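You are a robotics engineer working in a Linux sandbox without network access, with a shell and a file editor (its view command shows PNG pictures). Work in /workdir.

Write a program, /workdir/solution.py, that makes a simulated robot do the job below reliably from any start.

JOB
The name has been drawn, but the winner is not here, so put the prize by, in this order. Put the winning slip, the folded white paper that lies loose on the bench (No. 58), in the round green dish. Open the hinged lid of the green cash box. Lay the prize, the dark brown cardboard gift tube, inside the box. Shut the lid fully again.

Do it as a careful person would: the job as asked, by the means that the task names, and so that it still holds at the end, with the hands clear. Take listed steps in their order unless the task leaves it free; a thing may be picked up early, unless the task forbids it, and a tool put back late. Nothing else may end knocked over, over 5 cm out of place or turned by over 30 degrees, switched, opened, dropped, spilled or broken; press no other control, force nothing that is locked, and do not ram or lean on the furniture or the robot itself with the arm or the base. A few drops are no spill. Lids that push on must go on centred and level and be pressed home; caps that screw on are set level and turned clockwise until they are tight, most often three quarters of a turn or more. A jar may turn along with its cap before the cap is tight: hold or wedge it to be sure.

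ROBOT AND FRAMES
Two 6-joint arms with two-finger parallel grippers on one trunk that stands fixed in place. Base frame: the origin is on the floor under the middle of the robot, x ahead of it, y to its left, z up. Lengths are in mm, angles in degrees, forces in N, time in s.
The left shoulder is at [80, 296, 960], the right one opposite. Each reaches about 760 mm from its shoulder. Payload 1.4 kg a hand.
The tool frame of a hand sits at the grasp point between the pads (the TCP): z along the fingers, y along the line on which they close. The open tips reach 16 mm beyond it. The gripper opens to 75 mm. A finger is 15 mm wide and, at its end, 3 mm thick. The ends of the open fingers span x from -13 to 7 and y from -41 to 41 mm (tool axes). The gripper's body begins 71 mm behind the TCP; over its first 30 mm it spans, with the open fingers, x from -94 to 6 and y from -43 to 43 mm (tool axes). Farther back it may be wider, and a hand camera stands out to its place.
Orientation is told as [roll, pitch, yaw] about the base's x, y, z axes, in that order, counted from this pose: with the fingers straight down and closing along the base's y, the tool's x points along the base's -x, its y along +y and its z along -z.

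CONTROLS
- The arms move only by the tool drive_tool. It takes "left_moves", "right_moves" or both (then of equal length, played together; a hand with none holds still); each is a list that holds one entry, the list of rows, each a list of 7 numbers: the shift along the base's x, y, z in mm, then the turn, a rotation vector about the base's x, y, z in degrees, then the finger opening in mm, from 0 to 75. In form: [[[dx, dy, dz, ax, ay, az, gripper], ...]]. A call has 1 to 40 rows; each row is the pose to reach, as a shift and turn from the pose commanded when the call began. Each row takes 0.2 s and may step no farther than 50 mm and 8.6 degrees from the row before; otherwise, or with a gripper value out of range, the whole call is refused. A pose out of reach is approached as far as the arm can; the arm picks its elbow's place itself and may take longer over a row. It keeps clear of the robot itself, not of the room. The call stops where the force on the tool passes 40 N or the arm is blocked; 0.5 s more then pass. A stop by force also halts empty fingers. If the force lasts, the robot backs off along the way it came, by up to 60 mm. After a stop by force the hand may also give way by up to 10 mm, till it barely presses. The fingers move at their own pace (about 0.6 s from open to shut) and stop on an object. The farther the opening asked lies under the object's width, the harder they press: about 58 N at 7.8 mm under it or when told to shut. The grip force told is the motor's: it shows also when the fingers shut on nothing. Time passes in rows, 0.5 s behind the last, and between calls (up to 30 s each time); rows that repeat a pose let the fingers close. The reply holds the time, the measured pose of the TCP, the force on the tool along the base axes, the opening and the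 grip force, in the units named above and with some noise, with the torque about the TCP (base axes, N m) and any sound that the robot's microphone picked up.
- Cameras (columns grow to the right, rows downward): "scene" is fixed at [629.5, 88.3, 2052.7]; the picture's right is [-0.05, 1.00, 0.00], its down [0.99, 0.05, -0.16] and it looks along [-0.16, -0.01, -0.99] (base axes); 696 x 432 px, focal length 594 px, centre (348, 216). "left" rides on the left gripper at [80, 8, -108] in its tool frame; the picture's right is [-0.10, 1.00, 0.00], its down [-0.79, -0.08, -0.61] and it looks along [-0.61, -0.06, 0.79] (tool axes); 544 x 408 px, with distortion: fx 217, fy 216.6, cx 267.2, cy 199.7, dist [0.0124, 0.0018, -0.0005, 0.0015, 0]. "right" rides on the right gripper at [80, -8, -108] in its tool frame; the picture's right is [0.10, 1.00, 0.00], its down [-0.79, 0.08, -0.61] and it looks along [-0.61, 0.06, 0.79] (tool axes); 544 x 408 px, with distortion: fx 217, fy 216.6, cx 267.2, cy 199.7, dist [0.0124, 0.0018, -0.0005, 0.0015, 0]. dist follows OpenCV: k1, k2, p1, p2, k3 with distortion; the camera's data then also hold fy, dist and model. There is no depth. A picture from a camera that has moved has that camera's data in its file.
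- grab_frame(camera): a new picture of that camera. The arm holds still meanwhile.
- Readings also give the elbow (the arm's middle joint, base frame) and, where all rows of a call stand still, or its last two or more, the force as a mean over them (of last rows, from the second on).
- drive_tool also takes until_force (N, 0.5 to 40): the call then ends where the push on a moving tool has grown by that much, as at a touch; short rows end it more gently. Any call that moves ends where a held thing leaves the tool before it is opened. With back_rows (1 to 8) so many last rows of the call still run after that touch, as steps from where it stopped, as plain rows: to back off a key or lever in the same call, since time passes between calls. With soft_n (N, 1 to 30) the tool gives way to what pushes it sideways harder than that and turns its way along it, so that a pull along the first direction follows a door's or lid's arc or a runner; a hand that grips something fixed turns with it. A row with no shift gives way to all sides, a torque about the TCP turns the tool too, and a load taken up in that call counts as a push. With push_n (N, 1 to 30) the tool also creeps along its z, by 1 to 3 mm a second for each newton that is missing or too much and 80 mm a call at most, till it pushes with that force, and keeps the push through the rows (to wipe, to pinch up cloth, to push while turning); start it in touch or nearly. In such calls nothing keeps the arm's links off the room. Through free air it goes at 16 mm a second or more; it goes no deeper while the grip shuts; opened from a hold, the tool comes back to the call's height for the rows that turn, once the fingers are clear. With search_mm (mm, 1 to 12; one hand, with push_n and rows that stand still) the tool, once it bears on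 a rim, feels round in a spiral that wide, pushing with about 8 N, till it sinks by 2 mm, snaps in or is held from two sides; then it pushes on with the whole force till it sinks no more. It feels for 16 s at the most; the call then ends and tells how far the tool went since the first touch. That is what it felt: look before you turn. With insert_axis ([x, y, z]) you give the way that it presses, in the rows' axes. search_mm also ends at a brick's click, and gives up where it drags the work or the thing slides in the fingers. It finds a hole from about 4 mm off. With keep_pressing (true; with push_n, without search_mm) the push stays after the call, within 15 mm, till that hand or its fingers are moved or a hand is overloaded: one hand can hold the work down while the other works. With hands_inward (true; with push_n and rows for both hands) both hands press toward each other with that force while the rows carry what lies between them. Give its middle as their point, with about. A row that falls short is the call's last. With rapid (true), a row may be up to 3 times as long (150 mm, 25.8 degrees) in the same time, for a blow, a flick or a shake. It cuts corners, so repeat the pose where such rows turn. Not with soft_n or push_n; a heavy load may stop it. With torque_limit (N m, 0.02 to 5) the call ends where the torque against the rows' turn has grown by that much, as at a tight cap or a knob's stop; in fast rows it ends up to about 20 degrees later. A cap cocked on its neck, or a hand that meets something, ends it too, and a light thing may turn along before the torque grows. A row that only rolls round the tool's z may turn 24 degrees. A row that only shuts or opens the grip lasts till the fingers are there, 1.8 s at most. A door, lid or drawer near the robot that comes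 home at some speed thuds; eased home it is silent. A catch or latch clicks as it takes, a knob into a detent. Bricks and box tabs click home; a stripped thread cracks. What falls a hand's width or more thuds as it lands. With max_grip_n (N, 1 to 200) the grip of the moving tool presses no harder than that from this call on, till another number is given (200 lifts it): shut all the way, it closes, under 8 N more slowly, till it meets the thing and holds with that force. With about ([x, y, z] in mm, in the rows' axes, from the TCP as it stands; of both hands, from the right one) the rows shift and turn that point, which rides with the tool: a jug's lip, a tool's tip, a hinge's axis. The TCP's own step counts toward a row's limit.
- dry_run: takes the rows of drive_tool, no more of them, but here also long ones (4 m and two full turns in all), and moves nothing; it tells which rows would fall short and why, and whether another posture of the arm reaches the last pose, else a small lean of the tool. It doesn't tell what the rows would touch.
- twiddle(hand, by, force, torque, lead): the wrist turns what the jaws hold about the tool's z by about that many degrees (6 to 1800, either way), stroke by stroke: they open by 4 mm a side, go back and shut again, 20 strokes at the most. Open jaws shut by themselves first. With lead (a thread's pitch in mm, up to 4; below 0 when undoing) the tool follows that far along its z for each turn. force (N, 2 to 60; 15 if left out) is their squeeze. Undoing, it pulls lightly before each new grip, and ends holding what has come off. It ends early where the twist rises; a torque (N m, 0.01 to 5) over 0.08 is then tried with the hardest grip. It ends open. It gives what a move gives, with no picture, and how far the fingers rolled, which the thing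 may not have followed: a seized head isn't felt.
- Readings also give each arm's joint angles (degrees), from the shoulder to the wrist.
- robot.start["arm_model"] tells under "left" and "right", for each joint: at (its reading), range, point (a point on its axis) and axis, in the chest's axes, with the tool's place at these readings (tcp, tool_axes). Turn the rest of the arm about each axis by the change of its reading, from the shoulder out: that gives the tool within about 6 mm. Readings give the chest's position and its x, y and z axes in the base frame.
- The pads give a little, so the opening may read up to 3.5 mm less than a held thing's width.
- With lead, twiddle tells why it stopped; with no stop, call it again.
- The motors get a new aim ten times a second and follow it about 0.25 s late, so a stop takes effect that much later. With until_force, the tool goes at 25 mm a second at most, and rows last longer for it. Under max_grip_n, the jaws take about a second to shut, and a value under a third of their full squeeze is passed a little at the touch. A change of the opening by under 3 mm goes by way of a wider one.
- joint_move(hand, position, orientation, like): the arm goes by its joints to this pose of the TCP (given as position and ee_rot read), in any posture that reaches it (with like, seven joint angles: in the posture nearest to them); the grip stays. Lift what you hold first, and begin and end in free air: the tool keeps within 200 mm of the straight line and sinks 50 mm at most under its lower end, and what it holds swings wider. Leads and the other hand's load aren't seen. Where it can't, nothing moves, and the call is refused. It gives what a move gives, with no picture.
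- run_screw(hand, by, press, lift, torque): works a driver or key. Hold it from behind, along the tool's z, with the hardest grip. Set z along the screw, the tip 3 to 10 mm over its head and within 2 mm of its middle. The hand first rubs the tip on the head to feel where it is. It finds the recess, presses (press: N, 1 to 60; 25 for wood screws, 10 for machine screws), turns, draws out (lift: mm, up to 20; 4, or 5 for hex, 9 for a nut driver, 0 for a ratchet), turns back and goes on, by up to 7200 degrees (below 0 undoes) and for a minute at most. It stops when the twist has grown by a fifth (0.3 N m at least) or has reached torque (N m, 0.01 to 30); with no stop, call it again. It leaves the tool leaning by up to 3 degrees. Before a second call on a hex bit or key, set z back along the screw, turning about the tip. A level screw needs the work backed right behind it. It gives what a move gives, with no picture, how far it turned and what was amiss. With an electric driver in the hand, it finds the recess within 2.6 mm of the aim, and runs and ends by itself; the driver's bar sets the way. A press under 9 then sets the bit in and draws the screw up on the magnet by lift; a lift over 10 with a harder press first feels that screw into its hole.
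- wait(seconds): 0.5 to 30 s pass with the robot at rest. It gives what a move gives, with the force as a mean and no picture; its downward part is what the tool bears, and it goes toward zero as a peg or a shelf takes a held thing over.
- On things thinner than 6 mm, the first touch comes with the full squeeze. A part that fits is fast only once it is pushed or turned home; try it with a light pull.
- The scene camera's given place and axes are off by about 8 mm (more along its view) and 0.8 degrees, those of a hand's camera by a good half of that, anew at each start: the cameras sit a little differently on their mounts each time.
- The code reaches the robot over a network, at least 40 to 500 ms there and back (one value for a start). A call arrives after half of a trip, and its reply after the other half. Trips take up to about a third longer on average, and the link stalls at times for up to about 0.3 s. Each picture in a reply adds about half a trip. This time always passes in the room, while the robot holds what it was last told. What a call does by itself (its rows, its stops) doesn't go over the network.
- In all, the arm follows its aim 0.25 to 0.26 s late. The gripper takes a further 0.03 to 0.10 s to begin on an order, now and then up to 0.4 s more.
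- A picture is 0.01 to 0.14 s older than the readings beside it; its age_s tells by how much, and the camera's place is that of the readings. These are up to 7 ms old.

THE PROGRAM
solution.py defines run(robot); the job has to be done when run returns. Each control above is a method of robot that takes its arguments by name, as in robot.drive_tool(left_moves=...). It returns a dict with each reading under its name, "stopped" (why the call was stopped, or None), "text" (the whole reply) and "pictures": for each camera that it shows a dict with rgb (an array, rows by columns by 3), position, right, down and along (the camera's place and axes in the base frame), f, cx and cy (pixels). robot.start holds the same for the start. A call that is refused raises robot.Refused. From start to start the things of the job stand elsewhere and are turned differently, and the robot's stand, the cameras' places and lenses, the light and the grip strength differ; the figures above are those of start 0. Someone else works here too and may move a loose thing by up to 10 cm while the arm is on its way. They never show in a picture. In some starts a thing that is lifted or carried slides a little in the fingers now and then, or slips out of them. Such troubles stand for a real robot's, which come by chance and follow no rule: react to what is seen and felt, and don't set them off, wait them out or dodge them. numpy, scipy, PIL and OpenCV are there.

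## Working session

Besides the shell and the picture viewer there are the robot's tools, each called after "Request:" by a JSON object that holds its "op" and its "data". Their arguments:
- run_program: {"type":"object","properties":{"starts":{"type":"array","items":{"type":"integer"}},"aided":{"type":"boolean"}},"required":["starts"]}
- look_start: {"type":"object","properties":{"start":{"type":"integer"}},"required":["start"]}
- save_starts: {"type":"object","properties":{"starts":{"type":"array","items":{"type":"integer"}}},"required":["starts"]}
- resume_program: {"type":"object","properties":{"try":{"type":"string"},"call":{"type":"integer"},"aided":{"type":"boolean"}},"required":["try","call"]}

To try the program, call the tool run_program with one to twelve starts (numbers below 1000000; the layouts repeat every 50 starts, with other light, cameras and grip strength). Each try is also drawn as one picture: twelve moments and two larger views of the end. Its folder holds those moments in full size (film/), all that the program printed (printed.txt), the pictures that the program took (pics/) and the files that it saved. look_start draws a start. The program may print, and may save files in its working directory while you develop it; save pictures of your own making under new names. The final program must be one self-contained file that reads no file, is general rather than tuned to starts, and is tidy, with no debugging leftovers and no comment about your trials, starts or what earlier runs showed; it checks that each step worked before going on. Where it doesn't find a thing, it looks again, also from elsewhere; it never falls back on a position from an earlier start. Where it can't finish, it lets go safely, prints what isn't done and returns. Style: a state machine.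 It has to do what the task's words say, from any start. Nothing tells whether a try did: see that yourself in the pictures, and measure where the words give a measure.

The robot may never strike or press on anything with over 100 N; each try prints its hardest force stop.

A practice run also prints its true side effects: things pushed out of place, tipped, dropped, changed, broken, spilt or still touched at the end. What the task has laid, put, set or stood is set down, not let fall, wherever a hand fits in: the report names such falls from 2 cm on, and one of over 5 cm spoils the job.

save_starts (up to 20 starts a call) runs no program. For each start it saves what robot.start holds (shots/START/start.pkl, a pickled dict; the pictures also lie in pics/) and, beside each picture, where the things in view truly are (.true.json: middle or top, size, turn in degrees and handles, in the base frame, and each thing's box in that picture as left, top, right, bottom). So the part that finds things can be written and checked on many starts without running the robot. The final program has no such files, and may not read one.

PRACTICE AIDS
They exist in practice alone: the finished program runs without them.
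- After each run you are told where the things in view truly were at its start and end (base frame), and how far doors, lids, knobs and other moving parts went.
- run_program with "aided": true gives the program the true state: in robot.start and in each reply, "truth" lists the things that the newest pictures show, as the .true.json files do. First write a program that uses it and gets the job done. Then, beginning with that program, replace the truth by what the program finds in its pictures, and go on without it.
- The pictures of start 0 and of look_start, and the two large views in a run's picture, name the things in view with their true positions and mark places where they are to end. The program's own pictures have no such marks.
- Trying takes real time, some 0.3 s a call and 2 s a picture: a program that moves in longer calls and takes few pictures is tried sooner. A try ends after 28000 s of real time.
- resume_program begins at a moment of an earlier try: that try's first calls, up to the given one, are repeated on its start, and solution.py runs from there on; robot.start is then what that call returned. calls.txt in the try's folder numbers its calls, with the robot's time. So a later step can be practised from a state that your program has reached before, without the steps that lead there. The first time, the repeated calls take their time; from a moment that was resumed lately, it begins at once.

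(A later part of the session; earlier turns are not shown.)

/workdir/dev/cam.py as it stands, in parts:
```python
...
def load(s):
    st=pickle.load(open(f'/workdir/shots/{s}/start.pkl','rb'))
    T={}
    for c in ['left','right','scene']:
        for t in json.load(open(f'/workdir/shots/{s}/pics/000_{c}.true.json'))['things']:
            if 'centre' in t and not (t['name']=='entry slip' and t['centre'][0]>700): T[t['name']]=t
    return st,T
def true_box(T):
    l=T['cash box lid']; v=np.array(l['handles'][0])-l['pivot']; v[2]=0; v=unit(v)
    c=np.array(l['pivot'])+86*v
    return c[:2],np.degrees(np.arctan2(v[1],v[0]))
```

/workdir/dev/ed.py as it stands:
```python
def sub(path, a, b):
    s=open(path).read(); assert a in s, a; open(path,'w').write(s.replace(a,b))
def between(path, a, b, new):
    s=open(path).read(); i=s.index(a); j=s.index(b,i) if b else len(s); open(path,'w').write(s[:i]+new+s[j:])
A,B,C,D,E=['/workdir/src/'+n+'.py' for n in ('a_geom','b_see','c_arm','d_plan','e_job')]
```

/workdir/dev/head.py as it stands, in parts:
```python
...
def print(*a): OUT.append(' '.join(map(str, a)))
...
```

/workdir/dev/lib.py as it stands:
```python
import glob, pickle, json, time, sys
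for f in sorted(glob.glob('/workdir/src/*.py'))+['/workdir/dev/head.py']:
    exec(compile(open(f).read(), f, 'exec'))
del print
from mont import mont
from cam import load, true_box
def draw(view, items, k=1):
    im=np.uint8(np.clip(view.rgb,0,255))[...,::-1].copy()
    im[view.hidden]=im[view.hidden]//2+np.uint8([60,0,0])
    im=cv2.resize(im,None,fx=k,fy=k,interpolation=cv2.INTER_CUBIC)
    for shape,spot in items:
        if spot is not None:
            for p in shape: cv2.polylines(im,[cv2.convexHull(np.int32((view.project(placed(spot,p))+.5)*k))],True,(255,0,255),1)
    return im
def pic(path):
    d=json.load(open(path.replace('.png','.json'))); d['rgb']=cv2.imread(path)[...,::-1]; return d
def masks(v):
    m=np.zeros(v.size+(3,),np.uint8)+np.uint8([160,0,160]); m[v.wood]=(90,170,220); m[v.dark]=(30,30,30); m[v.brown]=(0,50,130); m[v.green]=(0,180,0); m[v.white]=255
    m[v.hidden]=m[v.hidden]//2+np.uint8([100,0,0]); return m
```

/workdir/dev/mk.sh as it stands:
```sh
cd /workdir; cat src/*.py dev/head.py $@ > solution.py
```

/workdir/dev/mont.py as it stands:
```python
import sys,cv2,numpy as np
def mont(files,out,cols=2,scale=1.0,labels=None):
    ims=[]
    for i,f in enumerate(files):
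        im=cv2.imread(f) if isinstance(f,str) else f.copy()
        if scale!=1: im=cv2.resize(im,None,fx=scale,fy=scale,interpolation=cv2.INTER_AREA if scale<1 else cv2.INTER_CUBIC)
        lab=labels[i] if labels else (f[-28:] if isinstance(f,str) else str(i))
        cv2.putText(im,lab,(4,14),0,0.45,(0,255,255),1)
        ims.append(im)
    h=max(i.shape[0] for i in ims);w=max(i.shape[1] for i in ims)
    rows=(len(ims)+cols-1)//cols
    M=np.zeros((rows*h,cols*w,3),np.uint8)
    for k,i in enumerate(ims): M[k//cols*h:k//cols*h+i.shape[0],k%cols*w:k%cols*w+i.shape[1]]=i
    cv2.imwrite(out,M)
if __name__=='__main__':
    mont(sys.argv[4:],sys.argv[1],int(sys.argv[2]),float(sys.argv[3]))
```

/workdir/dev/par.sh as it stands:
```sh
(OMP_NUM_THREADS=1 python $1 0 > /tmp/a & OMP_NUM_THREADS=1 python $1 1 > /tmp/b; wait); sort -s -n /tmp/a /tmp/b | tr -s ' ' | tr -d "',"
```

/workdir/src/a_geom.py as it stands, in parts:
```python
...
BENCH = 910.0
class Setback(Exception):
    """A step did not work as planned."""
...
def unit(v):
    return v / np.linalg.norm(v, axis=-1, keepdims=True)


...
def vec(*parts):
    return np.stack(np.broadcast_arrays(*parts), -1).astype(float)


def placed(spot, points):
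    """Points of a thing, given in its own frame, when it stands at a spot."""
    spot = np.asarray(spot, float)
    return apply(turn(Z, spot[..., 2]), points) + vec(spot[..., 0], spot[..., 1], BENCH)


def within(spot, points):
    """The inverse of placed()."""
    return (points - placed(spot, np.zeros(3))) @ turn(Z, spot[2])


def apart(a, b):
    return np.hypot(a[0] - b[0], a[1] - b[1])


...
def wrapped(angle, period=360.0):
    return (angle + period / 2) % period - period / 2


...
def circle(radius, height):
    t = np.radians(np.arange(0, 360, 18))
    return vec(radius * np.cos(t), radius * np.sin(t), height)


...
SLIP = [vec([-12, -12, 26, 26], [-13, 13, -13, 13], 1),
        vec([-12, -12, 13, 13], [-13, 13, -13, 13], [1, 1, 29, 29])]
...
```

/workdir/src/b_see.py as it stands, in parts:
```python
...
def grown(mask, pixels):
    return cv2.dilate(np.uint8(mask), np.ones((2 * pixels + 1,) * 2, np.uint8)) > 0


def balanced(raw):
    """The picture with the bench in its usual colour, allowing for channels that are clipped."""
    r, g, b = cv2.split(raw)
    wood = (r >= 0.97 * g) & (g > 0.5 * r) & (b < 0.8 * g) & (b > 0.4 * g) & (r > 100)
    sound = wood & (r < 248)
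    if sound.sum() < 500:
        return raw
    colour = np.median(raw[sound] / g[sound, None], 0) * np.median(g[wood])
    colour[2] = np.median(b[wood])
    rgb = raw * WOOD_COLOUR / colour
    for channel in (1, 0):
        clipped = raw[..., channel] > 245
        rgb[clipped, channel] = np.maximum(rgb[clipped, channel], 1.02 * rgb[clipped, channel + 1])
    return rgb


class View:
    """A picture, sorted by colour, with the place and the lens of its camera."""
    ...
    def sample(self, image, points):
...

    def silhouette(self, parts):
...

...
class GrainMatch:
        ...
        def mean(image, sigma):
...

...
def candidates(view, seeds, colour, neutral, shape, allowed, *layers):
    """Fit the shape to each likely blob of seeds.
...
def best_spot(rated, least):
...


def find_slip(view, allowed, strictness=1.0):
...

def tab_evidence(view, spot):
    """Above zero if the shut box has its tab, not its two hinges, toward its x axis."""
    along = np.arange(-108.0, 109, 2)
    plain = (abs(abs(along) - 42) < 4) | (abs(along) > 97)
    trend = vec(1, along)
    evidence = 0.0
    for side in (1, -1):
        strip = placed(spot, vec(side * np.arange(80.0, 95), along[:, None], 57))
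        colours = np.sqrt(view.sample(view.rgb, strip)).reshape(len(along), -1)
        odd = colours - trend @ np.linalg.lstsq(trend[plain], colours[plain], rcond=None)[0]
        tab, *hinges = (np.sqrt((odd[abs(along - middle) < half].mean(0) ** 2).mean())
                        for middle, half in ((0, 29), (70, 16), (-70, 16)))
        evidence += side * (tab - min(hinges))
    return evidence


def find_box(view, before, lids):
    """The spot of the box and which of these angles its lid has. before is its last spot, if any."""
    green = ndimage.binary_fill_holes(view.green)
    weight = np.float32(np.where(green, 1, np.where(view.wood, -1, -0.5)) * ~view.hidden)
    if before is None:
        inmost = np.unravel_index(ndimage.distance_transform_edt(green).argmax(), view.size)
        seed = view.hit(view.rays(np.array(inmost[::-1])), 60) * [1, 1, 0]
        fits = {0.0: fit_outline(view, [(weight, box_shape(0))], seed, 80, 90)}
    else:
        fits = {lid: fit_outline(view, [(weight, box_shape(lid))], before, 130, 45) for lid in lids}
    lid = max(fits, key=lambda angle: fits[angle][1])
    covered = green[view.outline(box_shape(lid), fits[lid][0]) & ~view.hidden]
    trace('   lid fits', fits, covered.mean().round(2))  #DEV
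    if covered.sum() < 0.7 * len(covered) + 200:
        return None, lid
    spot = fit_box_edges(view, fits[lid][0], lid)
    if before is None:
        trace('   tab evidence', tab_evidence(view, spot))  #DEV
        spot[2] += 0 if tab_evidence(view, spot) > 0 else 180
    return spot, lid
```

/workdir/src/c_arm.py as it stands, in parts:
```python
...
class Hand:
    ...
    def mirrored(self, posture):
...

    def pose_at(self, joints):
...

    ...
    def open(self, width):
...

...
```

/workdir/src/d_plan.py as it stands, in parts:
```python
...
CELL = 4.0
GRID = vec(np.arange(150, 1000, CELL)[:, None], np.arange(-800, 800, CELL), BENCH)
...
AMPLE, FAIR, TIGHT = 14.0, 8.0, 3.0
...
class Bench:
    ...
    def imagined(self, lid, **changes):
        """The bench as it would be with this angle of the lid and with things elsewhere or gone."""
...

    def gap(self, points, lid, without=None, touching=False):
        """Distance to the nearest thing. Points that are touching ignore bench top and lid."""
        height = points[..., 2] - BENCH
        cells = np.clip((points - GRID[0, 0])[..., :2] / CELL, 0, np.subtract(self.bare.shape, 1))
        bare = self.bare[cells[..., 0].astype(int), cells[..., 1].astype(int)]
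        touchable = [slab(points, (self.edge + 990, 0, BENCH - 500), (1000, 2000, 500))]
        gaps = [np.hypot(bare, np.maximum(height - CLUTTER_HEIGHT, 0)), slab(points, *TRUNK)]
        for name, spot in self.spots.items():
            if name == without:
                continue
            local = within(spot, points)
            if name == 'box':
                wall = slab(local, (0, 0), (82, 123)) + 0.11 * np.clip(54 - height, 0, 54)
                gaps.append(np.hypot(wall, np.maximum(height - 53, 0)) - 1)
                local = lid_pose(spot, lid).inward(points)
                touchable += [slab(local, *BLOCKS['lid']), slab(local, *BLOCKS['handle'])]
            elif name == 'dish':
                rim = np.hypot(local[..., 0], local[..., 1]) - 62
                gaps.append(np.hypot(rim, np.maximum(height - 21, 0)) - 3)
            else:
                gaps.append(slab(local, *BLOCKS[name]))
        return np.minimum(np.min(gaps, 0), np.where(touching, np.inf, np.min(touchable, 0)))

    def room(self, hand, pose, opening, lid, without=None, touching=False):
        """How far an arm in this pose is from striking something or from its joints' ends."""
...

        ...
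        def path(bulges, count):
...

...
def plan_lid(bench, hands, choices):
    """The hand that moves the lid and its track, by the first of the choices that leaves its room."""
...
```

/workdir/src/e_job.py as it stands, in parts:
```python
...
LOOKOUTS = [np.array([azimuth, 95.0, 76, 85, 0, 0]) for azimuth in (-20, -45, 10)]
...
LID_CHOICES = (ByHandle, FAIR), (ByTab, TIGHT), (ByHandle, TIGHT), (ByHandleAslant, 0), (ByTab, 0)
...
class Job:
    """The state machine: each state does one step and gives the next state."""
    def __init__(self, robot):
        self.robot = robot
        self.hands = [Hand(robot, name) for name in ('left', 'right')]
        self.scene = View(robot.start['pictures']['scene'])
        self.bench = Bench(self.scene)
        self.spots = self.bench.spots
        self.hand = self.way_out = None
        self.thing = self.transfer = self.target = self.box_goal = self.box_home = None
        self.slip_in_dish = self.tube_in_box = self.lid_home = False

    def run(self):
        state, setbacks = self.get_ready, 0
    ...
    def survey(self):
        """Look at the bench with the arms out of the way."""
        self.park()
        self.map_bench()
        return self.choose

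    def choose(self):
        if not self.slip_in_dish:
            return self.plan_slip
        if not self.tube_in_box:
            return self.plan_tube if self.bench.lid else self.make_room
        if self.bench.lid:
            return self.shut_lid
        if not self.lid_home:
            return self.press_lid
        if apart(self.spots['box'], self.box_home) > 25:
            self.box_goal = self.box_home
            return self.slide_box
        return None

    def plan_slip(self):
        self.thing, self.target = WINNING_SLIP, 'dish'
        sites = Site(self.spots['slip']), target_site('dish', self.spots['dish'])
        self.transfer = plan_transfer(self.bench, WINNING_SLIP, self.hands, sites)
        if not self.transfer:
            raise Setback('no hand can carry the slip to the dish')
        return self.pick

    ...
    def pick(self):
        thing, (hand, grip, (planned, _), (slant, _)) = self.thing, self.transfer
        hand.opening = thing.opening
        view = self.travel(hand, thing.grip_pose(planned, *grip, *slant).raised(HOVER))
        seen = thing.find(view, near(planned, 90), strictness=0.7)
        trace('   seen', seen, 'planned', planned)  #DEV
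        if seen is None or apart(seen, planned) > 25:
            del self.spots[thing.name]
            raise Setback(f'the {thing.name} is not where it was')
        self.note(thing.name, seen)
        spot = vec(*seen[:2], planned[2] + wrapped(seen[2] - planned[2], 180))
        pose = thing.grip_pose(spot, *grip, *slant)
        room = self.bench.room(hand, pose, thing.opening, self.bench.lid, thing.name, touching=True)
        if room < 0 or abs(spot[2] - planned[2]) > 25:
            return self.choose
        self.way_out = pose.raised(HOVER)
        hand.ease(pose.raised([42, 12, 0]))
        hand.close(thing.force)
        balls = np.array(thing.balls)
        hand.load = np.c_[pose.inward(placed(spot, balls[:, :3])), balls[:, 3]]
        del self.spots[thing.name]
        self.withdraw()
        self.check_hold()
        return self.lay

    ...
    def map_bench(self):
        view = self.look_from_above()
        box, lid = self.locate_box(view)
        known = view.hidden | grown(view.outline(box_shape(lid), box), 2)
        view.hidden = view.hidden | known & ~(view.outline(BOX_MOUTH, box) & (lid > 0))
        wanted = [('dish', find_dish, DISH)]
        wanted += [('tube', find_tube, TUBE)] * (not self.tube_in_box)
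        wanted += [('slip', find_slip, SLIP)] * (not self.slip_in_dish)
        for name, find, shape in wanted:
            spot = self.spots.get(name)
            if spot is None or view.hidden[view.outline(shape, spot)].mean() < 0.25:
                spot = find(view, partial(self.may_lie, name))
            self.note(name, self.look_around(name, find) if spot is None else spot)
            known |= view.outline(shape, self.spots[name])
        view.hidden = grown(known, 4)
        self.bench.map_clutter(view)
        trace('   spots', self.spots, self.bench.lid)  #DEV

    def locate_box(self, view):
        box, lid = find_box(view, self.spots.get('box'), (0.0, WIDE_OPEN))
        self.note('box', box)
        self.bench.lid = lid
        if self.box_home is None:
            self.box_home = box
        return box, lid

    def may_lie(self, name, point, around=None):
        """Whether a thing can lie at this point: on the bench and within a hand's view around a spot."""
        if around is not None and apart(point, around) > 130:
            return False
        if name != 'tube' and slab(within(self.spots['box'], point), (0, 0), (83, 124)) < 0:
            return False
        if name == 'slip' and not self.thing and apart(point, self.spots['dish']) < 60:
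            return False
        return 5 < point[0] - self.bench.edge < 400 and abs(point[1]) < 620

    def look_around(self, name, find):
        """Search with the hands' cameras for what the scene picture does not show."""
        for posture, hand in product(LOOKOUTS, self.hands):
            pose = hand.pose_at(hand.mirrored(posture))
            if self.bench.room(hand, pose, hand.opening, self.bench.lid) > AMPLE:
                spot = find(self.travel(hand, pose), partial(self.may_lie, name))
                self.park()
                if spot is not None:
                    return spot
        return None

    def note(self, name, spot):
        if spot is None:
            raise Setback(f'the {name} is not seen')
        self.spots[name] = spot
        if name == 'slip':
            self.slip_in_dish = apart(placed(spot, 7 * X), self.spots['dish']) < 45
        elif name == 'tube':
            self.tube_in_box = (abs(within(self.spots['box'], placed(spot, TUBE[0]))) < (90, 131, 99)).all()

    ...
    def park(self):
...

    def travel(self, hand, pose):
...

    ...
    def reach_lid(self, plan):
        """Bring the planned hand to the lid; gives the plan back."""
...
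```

```bash
cd /workdir && cat > /tmp/e.py <<'E'
import sys; sys.path.insert(0,'/workdir/dev')
from ed import *
between(B,'def find_slip(','def find_dish','''def find_slip(view, allowed, strictness=1.0):
    """Unlike a gleam, the slip has nothing dark round it; unlike a note's corner, it is whole and white."""
    white = ~grown(~grown(view.white, 1), 1)
    rated = []
    for spot, inside, fill, spill in candidates(view, white, white, view.dark, SLIP, allowed):
        ring = placed(spot, circle(45, 0))
        around = view.silhouette([ring]) & ~(inside | view.hidden | view.green)
        dark = view.dark[around].sum() / (around.sum() + 1)
        unseen = 1 - view.sample(np.float32(~view.hidden), ring[None]).mean()
        _, g, b = view.rgb[inside & white].sum(0) + 1
        rated.append((fill - 2 * spill - 2 * dark - 0.5 * unseen - 3 * max(0.96 - b / g, 0), spot))
    return best_spot(rated, 0.45 * strictness)


''')
E
python /tmp/e.py; cat > dev/t8.py <<'E'
import sys; sys.path.insert(0,'dev')
import lib; from lib import *
import os
R=[]
lib.trace=lambda *a:R.append(a)
class Fake: pass
for s in list(eval(os.environ.get('S','range(50)')))[int(sys.argv[1])::2]:
    R.clear()
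    st,T=load(s); r=Fake(); r.start=st; r.grab_frame=lambda camera:st
    j=Job(r); j.look_around=lambda *a:vec(0,0,0); c,a=true_box(T)
    try: j.map_bench()
    except Setback as e: print(s,e); continue
    S=j.spots; off=S['box'][:2]-c
    e=lambda k,n:int(apart(S[k][:2]-off,T[n]['centre'])) if n in T else '?'
    sc=[[x[0] for x in r[1]][:2] for r in R if r[0]=='   rated']
    ev=[r[1] for r in R if 'tab' in r[0]][0]
    print(s,round(wrapped(S['box'][2]-a)),round(abs(ev),1),'D',e('dish','green dish'),*sc[0],'T',e('tube','gift tube'),*sc[1],'S',e('slip','entry slip'),*sc[2])
E
sh dev/par.sh dev/t8.py
```

```text
0 1 3.7 D 5 0.93 T 3 1.41 1.02 S 10 0.96 0.65
1 0 0.9 D 4 0.93 T 1 1.3 0.89 S 4 0.94 -0.04
2 0 2.2 D 3 0.95 T 3 1.71 S 5 0.98 -0.08
3 1 2.5 D 1 0.97 T 5 1.63 S 8 0.87 0.3
4 0 1.6 D 2 0.92 T 0 1.48 S 8 0.9 -0.2
5 0 2.4 D 3 0.96 T 3 1.63 1.05 S 7 0.96 0.01
6 -1 2.4 D 6 0.95 T 2 1.78 S 2 0.97 0.08
7 0 0.8 D 2 0.96 T 4 1.64 1.04 S 5 0.96 0.28
8 0 2.5 D 6 0.99 T 564 S 12 0.96
9 0 3.2 D 4 0.95 T 2 1.46 S 10 0.78 0.58
10 1 2.1 D 5 0.97 T 2 1.64 S 8 0.97 0.24
11 0 2.2 D 4 0.95 T 5 1.54 1.15 S 5 0.97 0.37
12 0 3.5 D 8 0.92 T 3 1.61 0.99 S 6 0.95 0.34
13 0 1.9 D 4 0.98 T 1 1.65 0.98 S 4 0.99
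14 0 2.0 D 2 0.95 T 5 1.54 0.95 S 6 0.97 -0.45
15 -1 3.5 D 7 0.93 T 3 1.69 S 4 0.98 -0.01
16 0 0.2 D 1 0.93 T 466 0.9 0.81 S 9 0.96 0.11
17 0 3.0 D 3 0.93 T 2 1.61 S 9 0.97 -0.98
18 0 1.7 D 6 0.92 T 4 1.52 1.02 S 578 0.74 0.72
19 0 1.5 D 5 0.93 T 584 0.82 S 8 0.97 0.17
20 0 1.6 D 5 0.93 T 1 1.57 S 7 0.96 0.25
21 0 1.4 D 3 0.92 T 1 1.56 0.88 S 7 0.92 -0.05
22 0 3.1 D 4 0.98 T 1 1.61 S 12 0.97 0.18
23 0 0.7 D 0 0.96 T 4 1.48 S 8 0.98 -0.11
24 0 0.5 D 2 0.92 T 3 1.64 S 4 0.99 0.32
25 0 1.7 D 0 0.95 T 2 1.56 S 6 0.97 0.45
26 1 0.6 D 6 0.96 T 512 1.14 0.99 S 7 0.94 0.29
27 1 3.0 D 4 0.95 T 3 1.59 1.03 S 498 -0.07 -0.39
28 0 2.0 D 8 0.93 T 4 1.47 S 8 0.95 0.41
29 0 1.2 D 3 0.95 T 3 1.51 0.83 S 5 0.96 0.29
30 0 1.1 D 1 0.94 T 497 S 9 0.93 0.27
31 0 3.0 D 4 0.93 T 3 1.59 S 4 0.94 0.29
32 -1 0.7 D 13 0.89 T 4 1.59 S 16 0.93 0.42
33 1 1.6 D 4 0.93 T 2 1.49 S 7 0.91 0.17
34 -1 0.5 D 7 0.97 T 5 1.36 S 5 0.97 0.25
35 1 0.8 D 2 0.95 T 2 1.66 1.02 S 7 0.94 0.31
36 0 2.1 D 2 0.89 T 2 1.42 1.08 S 9 0.88 0.45
37 0 0.5 D 4 0.97 0.22 T 4 1.72 0.7 S 10 0.87 0.66
38 1 0.9 D 2 0.98 T 4 1.61 S 7 0.95 0.44
39 -1 0.2 D 6 0.95 T 7 1.41 1.07 S 1 0.95 -0.03
40 0 0.6 D 2 0.97 T 3 1.69 S 11 0.98 0.28
41 -1 2.7 D 3 0.98 T 4 1.39 0.83 S 10 0.96 0.03
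42 0 2.5 D 1 0.94 T 6 1.43 1.14 S 10 0.94 0.38
43 0 1.4 D 2 0.93 T 1 1.61 0.97 S 11 0.96 -0.08
44 -1 1.6 D 4 0.93 T 3 1.58 S 2 0.98 0.24
45 0 1.5 D 5 0.91 T 572 0.77 S 5 0.97 0.11
46 1 1.9 D 2 0.97 T 9 1.66 S 7 0.97 0.22
47 -1 2.0 D 5 0.92 T 3 1.61 1.03 S 3 0.93 0.22
48 -1 1.5 D 5 0.95 T 4 1.55 1.0 S 2 0.95 0.11
49 1 3.3 D 5 0.93 T 6 1.57 1.1 S 7 0.94 0.35
```

```bash
cd /workdir && cat > dev/t34.py <<'E'
import sys; sys.path.insert(0,'dev')
import lib; from lib import *
class Fake: pass
ims=[]
for s in map(int,sys.argv[1:]):
    st,T=load(s); r=Fake(); r.start=st; r.grab_frame=lambda camera:st
    j=Job(r); j.look_around=lambda *a:vec(0,0,0); j.map_bench(); v=j.scene
    ims.append(np.hstack([st['pictures']['scene']['rgb'][...,::-1],masks(v)]))
W=max(i.shape[1] for i in ims)
cv2.imwrite('dev/m1.png',np.vstack([np.pad(i,((0,0),(0,W-i.shape[1]),(0,0))) for i in ims]))
E
python dev/t34.py 18 9 37 | grep rated | cut -c1-200
```

```text
   rated [(0.92, [457.0, -183.0, -66.0])]
   rated [(1.5, [340.0, 244.0, 87.0]), (1.01, [445.0, -566.0, -81.0]), (0.72, [689.0, 579.0, 169.0])]
   rated [(0.74, [694.0, -571.0, 3.0]), (0.72, [411.0, -77.0, 162.0]), (0.38, [372.0, -395.0, 80.0])]
   rated [(0.95, [506.0, -263.0, -54.0])]
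   rated [(1.48, [390.0, 151.0, -66.0])]
   rated [(0.79, [433.0, -177.0, 155.0]), (0.55, [572.0, -386.0, -74.0]), (0.12, [475.0, 446.0, 107.0])]
   rated [(0.97, [504.0, -182.0, -105.0]), (0.22, [629.0, -334.0, 31.0])]
   rated [(1.72, [513.0, 350.0, 170.0]), (0.73, [814.0, 565.0, 172.0])]
   rated [(0.9, [534.0, -89.0, 161.0]), (0.66, [824.0, -589.0, -88.0]), (-0.1, [852.0, -241.0, 37.0])]
```

View /workdir/dev/m1.png

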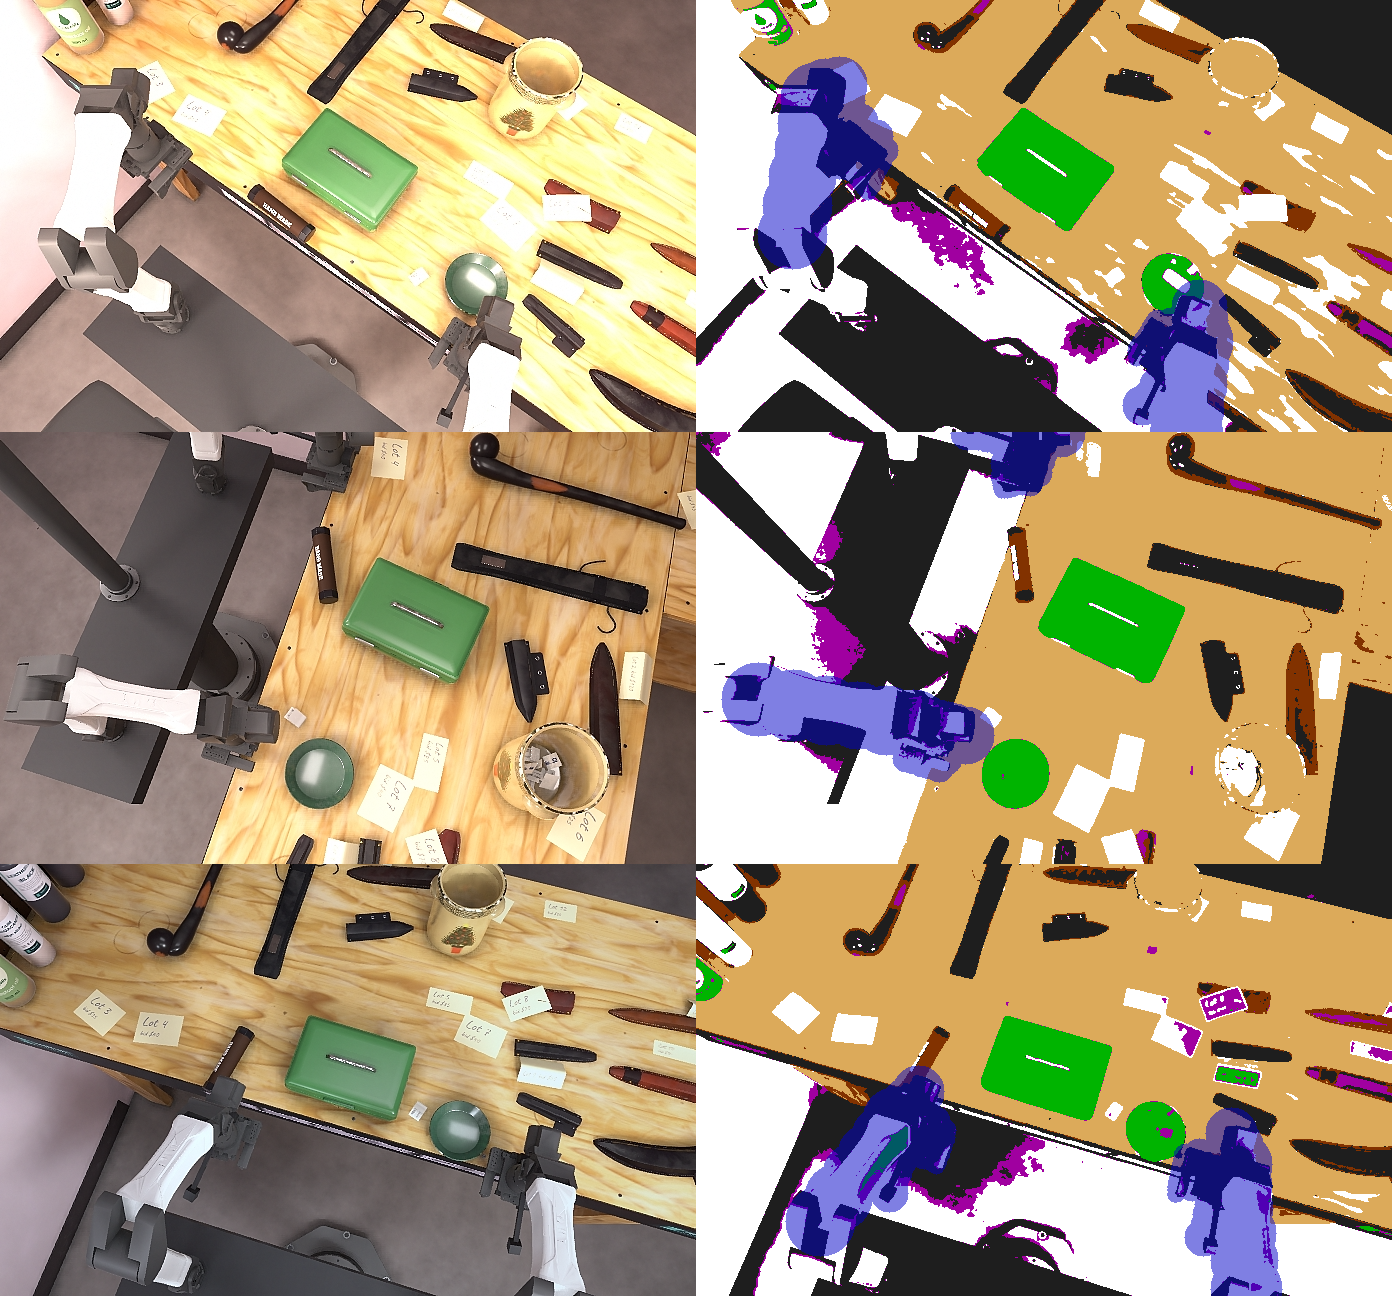

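```bash
cd /workdir && cat > dev/t35.py <<'E'
import sys; sys.path.insert(0,'dev')
import lib; from lib import *
lib.trace=lambda *a:0
D={}
for s in range(50):
    st,T=load(s); v=View(st['pictures']['scene']); b,_=find_box(v,None,[0]); c,a=true_box(T)
    if abs(wrapped(b[2]-a))>90: b[2]+=180
    D[s]=b
pickle.dump(D,open('dev/boxes.pkl','wb'))
ims=[]
for s in (16,39,24,34,37,26,40,23,32,7):
    st,T=load(s); v=View(st['pictures']['scene']); b=D[s]
    g=placed(b,vec(np.arange(-110,110,.8),np.arange(-135,135,.8)[:,None],57))
    im=np.uint8(np.clip(v.sample(v.rgb,g),0,255))[...,::-1].copy(); cv2.putText(im,str(s),(5,15),0,.5,(255,0,0)); ims.append(im)
cv2.imwrite('dev/m1.png',np.vstack([np.hstack(ims[:5]),np.hstack(ims[5:])]))
E
python dev/t35.py
```

```text
(no output)
```

View /workdir/dev/m1.png

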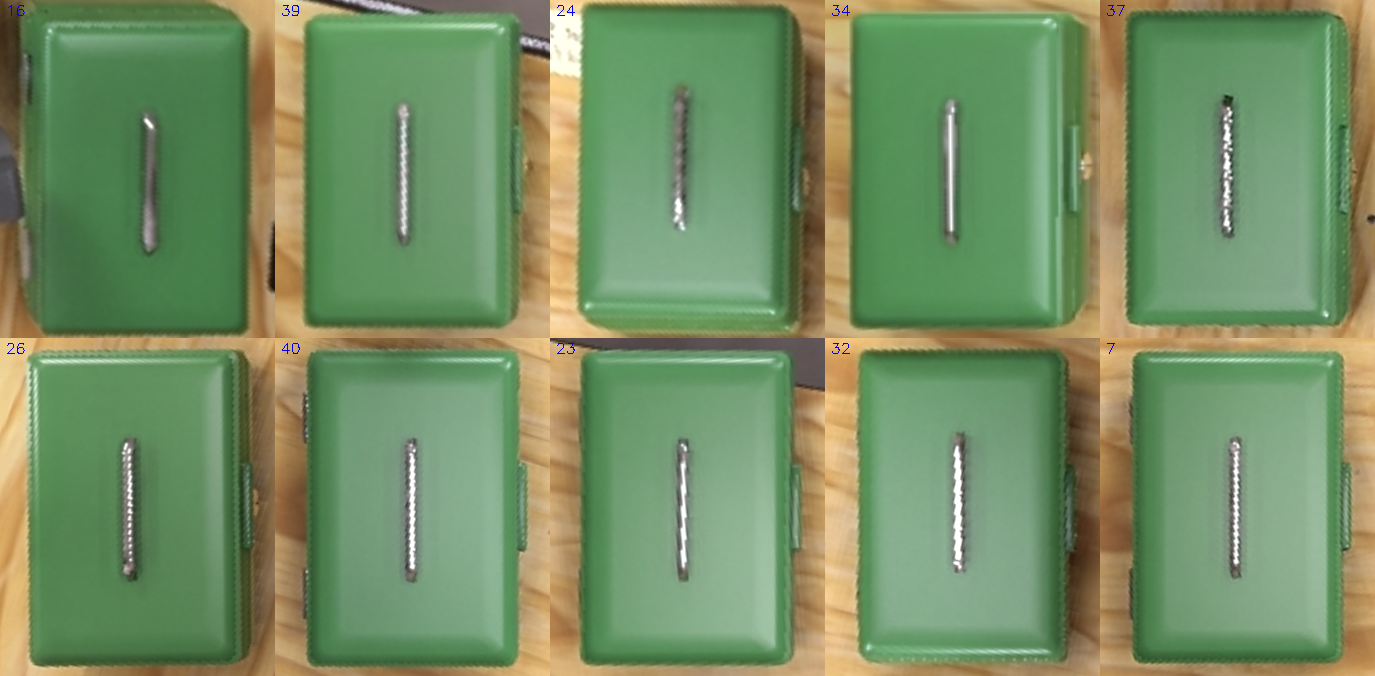

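```bash
cd /workdir && cat > dev/t36.py <<'E'
import sys; sys.path.insert(0,'dev')
import lib; from lib import *
D=pickle.load(open('dev/boxes.pkl','rb'))
def ev(view, spot, mode):
    along = np.arange(0.0, 104)
    parts=[]
    for side in (1, -1):
        halves=[]
        for half in (1,-1):
            c=np.sqrt(view.sample(view.rgb, placed(spot, vec(side*np.arange(80.0,95), half*along[:,None],57))))
            if mode==1: c=np.stack([c[...,1],3*(c[...,1]-c[...,0])],-1)
            if mode==2: c=c[...,1]-c[...,0]
            halves.append(c.reshape(len(along),-1))
        def stands_out(on,off):
            a,b=(h[on].mean(0)-h[off].mean(0) for h in halves)
            return np.sqrt(max((a*b).mean(),0))
        parts+=[side*stands_out(np.r_[18:31],np.r_[38:47]), -side*stands_out(np.r_[54:87],np.r_[39:47,94:102])]
    return np.array(parts)
V={s:View(load(s)[0]['pictures']['scene']) for s in range(50)}
for mode in (0,1,2):
    P=np.array([ev(V[s],D[s],mode) for s in range(50)]); e=P.sum(1); noise=-(P[:,1]+P[:,2]); sig=P[:,0]+P[:,3]
    print(mode,'lowest',[(int(s),round(float(e[s]),2)) for s in np.argsort(e)[:6]],'noise max',np.sort(noise)[-3:].round(2).tolist(),'sig min',np.sort(sig)[:3].round(2).tolist())
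E
python dev/t36.py
```

```text
0 lowest [(19, -0.11), (37, 0.08), (16, 0.31), (28, 0.64), (1, 0.66), (13, 0.67)] noise max [0.71, 0.87, 1.04] sig min [0.0, 0.18, 0.82]
1 lowest [(37, 0.28), (34, 1.09), (24, 1.52), (16, 1.72), (26, 1.89), (39, 2.14)] noise max [0.68, 0.68, 0.85] sig min [0.36, 1.09, 1.91]
2 lowest [(37, 0.13), (34, 0.38), (24, 0.66), (26, 0.83), (31, 0.85), (12, 0.89)] noise max [0.2, 0.21, 0.26] sig min [0.13, 0.38, 0.84]
```

```bash
cd /workdir && cat > dev/t36.py <<'E'
import sys; sys.path.insert(0,'dev')
import lib; from lib import *
D=pickle.load(open('dev/boxes.pkl','rb'))
def ev(view, spot, x0, k, on):
    along = np.arange(0.0, 104)
    parts=[]
    for side in (1, -1):
        halves=[]
        for half in (1,-1):
            c=np.sqrt(view.sample(view.rgb, placed(spot, vec(side*np.arange(x0,95), half*along[:,None],57))))
            c=np.stack([c[...,1]/k,(c[...,1]-c[...,0])],-1)
            halves.append(c.reshape(len(along),-1))
        def stands_out(on,off):
            a,b=(h[on].mean(0)-h[off].mean(0) for h in halves)
            return np.sqrt(max((a*b).mean(),0))
        parts+=[side*stands_out(np.r_[on:31],np.r_[38:47]), -side*stands_out(np.r_[54:87],np.r_[39:47,94:102])]
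    return np.array(parts)
V={s:View(load(s)[0]['pictures']['scene']) for s in range(50)}
for a in product((80.,76.),(3,6),(0,18)):
    P=np.array([ev(V[s],D[s],*a) for s in range(50)]); e=P.sum(1); noise=-(P[:,1]+P[:,2])
    print(a,[(int(s),round(float(e[s]),2)) for s in np.argsort(e)[:4]],'noise',[round(float(x),2) for x in np.sort(noise)[-3:]])
E
python dev/t36.py
```

```text
(80.0, 3, 0) [(37, 0.15), (34, 0.34), (26, 0.48), (16, 0.56)] noise [0.3, 0.3, 0.32]
(80.0, 3, 18) [(37, 0.09), (34, 0.36), (24, 0.51), (16, 0.57)] noise [0.23, 0.23, 0.28]
(80.0, 6, 0) [(37, 0.14), (34, 0.31), (26, 0.45), (24, 0.57)] noise [0.2, 0.21, 0.24]
(80.0, 6, 18) [(37, 0.1), (34, 0.29), (24, 0.48), (26, 0.6)] noise [0.17, 0.17, 0.19]
(76.0, 3, 0) [(37, 0.14), (34, 0.3), (26, 0.43), (16, 0.49)] noise [0.27, 0.27, 0.28]
(76.0, 3, 18) [(37, 0.09), (34, 0.33), (24, 0.45), (16, 0.51)] noise [0.2, 0.2, 0.25]
(76.0, 6, 0) [(37, 0.11), (34, 0.28), (26, 0.4), (24, 0.5)] noise [0.18, 0.19, 0.21]
(76.0, 6, 18) [(37, 0.08), (34, 0.27), (24, 0.42), (26, 0.53)] noise [0.15, 0.16, 0.17]
```

```bash
cd /workdir && cat > /tmp/e.py <<'E'
import sys; sys.path.insert(0,'/workdir/dev')
from ed import *
between(B,'def tab_evidence(','def find_box','''def tab_evidence(view, spot):
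    """Above zero if the shut box has its tab, not its two hinges, toward its x axis.

    Both stand out alike on the two halves of their side. A plain side in full view has the tab.
    """
    def stands_out(side, part, beside):
        halves = []
        for half in (1, -1):
            strip = placed(spot, vec(side * np.arange(80, 95), half * np.arange(104)[:, None], 57))
            r, g, _ = cv2.split(np.sqrt(view.sample(view.rgb, strip)))
            looks = np.hstack([g / 6, g - r])
            halves.append(looks[part].mean(0) - looks[beside].mean(0))
        return np.sqrt(max((halves[0] * halves[1]).mean(), 0))

    evidence = 0.2 * np.tanh(10 * unit(within(spot, view.place))[0])
    for side in (1, -1):
        evidence += side * stands_out(side, np.r_[:31], np.r_[38:47])
        evidence -= side * stands_out(side, np.r_[54:87], np.r_[39:47, 94:102])
    return evidence


''')
sub(B,'''        clipped = raw[..., channel] > 245
''','''        clipped = raw[..., channel] > 245
        rgb[clipped & (b < 245), channel] *= 1.08 if channel else 1
''')
sub(E,'''        self.slip_in_dish = self.tube_in_box = self.lid_home = False
''','''        self.slip_in_dish = self.tube_in_box = self.lid_home = False
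        self.doubted, self.vain_lifts = [], 0
''')
sub(E,'''        if not self.transfer:
            raise Setback('no hand can carry the slip to the dish')''','''        if not self.transfer:
            self.doubted.append(self.spots.pop('slip'))
            raise Setback('no hand can carry the slip to the dish')''')
sub(E,'''            del self.spots[thing.name]
            raise Setback(f'the {thing.name} is not where it was')''','''            self.doubted.append(self.spots.pop(thing.name))
            raise Setback(f'the {thing.name} is not where it was')''')
sub(E,'''                spot = find(view, partial(self.may_lie, name))
            self.note(name, self.look_around(name, find) if spot is None else spot)
''','''                spot = self.seek(name, find, view)
            self.note(name, spot)
''')
between(E,'    def look_around(','    def note(','''    def seek(self, name, find, view):
        """Search the scene picture, doubted spots last, and then with the hands' cameras."""
        for shunned in (self.doubted, []):
            spot = find(view, lambda at: self.may_lie(name, at) and all(apart(at, s) > 25 for s in shunned))
            if spot is not None:
                return spot
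        for posture, hand in product(LOOKOUTS, self.hands):
            pose = hand.pose_at(hand.mirrored(posture))
            if self.bench.room(hand, pose, hand.opening, self.bench.lid) > AMPLE:
                spot = find(self.travel(hand, pose), partial(self.may_lie, name))
                self.park()
                if spot is not None:
                    return spot
        return None

''')
sub(E,'''        self.lid_home = False
        hand, track = self.reach_lid(plan_lid(self.bench, self.hands, LID_CHOICES))
''','''        """A lid that twice will not open may be hinged at its other side."""
        if self.vain_lifts == 2:
            self.spots['box'], self.vain_lifts = self.spots['box'] + (0, 0, 180), 0
            return self.choose
        hand, track = self.reach_lid(plan_lid(self.bench, self.hands, LID_CHOICES))
        self.lid_home = False
        self.vain_lifts += 1
''')
sub(E,'''        self.bench.lid = lid
        if self.box_home''','''        self.bench.lid = lid
        if lid:
            self.vain_lifts = -np.inf
        if self.box_home''')
E
python /tmp/e.py; sed -i 's/j.look_around=lambda \*a:vec(0,0,0)/lib.LOOKOUTS[:]=[]/' dev/t8.py dev/t34.py;  sh dev/par.sh dev/t8.py | awk '{printf "%s | ", $0}'
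```

```text
0 1 1.1 D 5 0.93 T 3 1.41 1.02 S 10 0.96 0.65 | 1 0 1.1 D 4 0.93 T 1 1.3 0.89 S 4 0.94 0.23 | 2 0 1.1 D 4 0.95 0.17 T 4 1.71 S 4 0.98 -0.07 | 3 1 1.2 D 1 0.97 T 5 1.63 S 5 0.86 0.29 | 4 0 1.4 D 2 0.92 T 3 1.54 S 9 0.89 0.4 | 5 0 1.4 D 3 0.96 T 3 1.64 1.06 S 7 0.94 0.57 | 6 -1 1.1 D 6 0.95 T 3 1.77 S 14 0.98 0.12 | 7 0 1.3 D 0 0.96 T 3 1.65 1.04 S 5 0.97 0.37 | 8 the tube is not seen | 9 -1 0.7 D 4 0.95 T 2 1.46 S 2 0.78 0.63 | 10 1 1.4 D 5 0.96 T 1 1.64 S 8 0.96 0.23 | 11 0 1.3 D 4 0.95 T 3 1.54 1.18 S 5 0.97 0.3 | 12 0 0.7 D 7 0.92 T 3 1.61 1.01 S 6 0.94 0.26 | 13 0 1.2 D 4 0.98 T 4 1.66 0.98 S 4 0.98 | 14 0 1.4 D 2 0.95 T 5 1.54 0.95 S 7 0.96 -0.46 | 15 -1 1.0 D 7 0.93 T 3 1.68 S 13 0.95 -0.01 | 16 the tube is not seen | 17 0 1.1 D 3 0.93 T 2 1.6 S 9 0.97 | 18 0 0.6 D 6 0.92 T 5 1.51 1.02 S 4 0.93 0.71 | 19 the tube is not seen | 20 0 0.9 D 3 0.93 T 1 1.55 S 7 0.96 0.45 | 21 0 1.4 D 4 0.92 T 1 1.57 0.91 S 6 0.92 0.32 | 22 0 0.6 D 4 0.98 T 1 1.62 S 2 0.96 0.4 | 23 0 1.2 D 0 0.96 T 4 1.48 S 8 0.98 -0.07 | 24 0 0.8 D 4 0.92 T 3 1.64 S 3 0.96 0.36 | 25 0 1.2 D 0 0.95 T 2 1.57 S 6 0.95 0.27 | 26 the tube is not seen | 27 the slip is not seen | 28 0 0.9 D 8 0.93 T 4 1.49 S 8 0.94 0.16 | 29 0 1.1 D 3 0.95 T 3 1.51 0.8 S 4 0.95 0.33 | 30 the tube is not seen | 31 0 0.5 D 5 0.93 T 5 1.59 S 4 0.91 0.31 | 32 -1 1.2 D 12 0.89 T 4 1.6 S 8 0.96 0.3 | 33 1 1.1 D 5 0.93 T 2 1.49 S 7 0.86 0.21 | 34 -1 0.5 D 7 0.97 T 5 1.36 S 5 0.97 0.1 | 35 1 1.2 D 1 0.95 T 2 1.66 1.06 S 7 0.94 0.3 | 36 0 0.8 D 4 0.89 T 2 1.41 1.06 S 9 0.88 0.1 | 37 0 0.3 D 3 0.97 0.25 T 4 1.72 0.77 S 4 0.89 0.65 | 38 1 1.1 D 2 0.98 T 4 1.61 S 7 0.97 0.38 | 39 -1 0.9 D 6 0.95 T 12 1.29 1.06 S 1 0.92 0.06 | 40 0 1.2 D 2 0.97 T 3 1.69 S 11 0.97 0.35 | 41 -1 1.4 D 3 0.98 T 7 1.46 0.84 S 3 0.95 0.6 | 42 0 0.7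 D 1 0.94 T 6 1.43 1.14 S 9 0.94 0.21 | 43 0 0.9 D 2 0.93 T 1 1.62 0.96 S 12 0.97 0.09 | 44 -1 0.7 D 4 0.93 T 3 1.58 S 3 0.97 0.24 | 45 the tube is not seen | 46 1 0.8 D 3 0.97 T 9 1.66 S 7 0.97 0.22 | 47 0 1.0 D 3 0.92 T 2 1.61 1.04 S 10 0.92 0.43 | 48 -1 1.1 D 4 0.95 T 3 1.57 1.0 S 2 0.95 0.19 | 49 1 1.2 D 5 0.93 T 6 1.56 1.12 S 7 0.96 0.21 | 
```

```bash
cd /workdir && cat > /tmp/e.py <<'E'
import sys; sys.path.insert(0,'/workdir/dev')
from ed import *
sub(D,'''    def gap(self, points''','''    def bare_around(self, points):
        cells = np.clip((points - GRID[0, 0])[..., :2] / CELL, 0, np.subtract(self.bare.shape, 1))
        return self.bare[cells[..., 0].astype(int), cells[..., 1].astype(int)]

    def gap(self, points''')
sub(D,'''        height = points[..., 2] - BENCH
        cells = np.clip((points - GRID[0, 0])[..., :2] / CELL, 0, np.subtract(self.bare.shape, 1))
        bare = self.bare[cells[..., 0].astype(int), cells[..., 1].astype(int)]
''','''        height, bare = points[..., 2] - BENCH, self.bare_around(points)
''')
sub(E,"self.box_goal = self.box_home = None","self.box_goal = self.at_first = None")
sub(E,'''        if apart(self.spots['box'], self.box_home) > 25:
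            self.box_goal = self.box_home
            return self.slide_box
        return None
''','''        self.box_goal = self.at_first.spots['box']
        return self.slide_box if apart(self.spots['box'], self.box_goal) > 25 else None
''')
sub(E,'''        self.map_bench()
        return self.choose
''','''        self.map_bench()
        self.at_first = self.at_first or self.bench.imagined(0.0)
        return self.choose
''')
sub(E,'''        if self.box_home is None:
            self.box_home = box
''','')
sub(E,'''            self.spots['box'], self.vain_lifts = self.spots['box'] + (0, 0, 180), 0
''','''            self.vain_lifts = 0
            for spots in (self.spots, self.at_first.spots):
                spots['box'] = spots['box'] + (0, 0, 180)
''')
sub(E,'''        if name == 'slip' and not self.thing''','''        if name == 'tube' and self.at_first and not self.at_first.bare_around(point):
            return False
        if name == 'slip' and not self.thing''')
E
python /tmp/e.py; sh dev/mk.sh; python -c "import solution"
```

```text
(no output)
```

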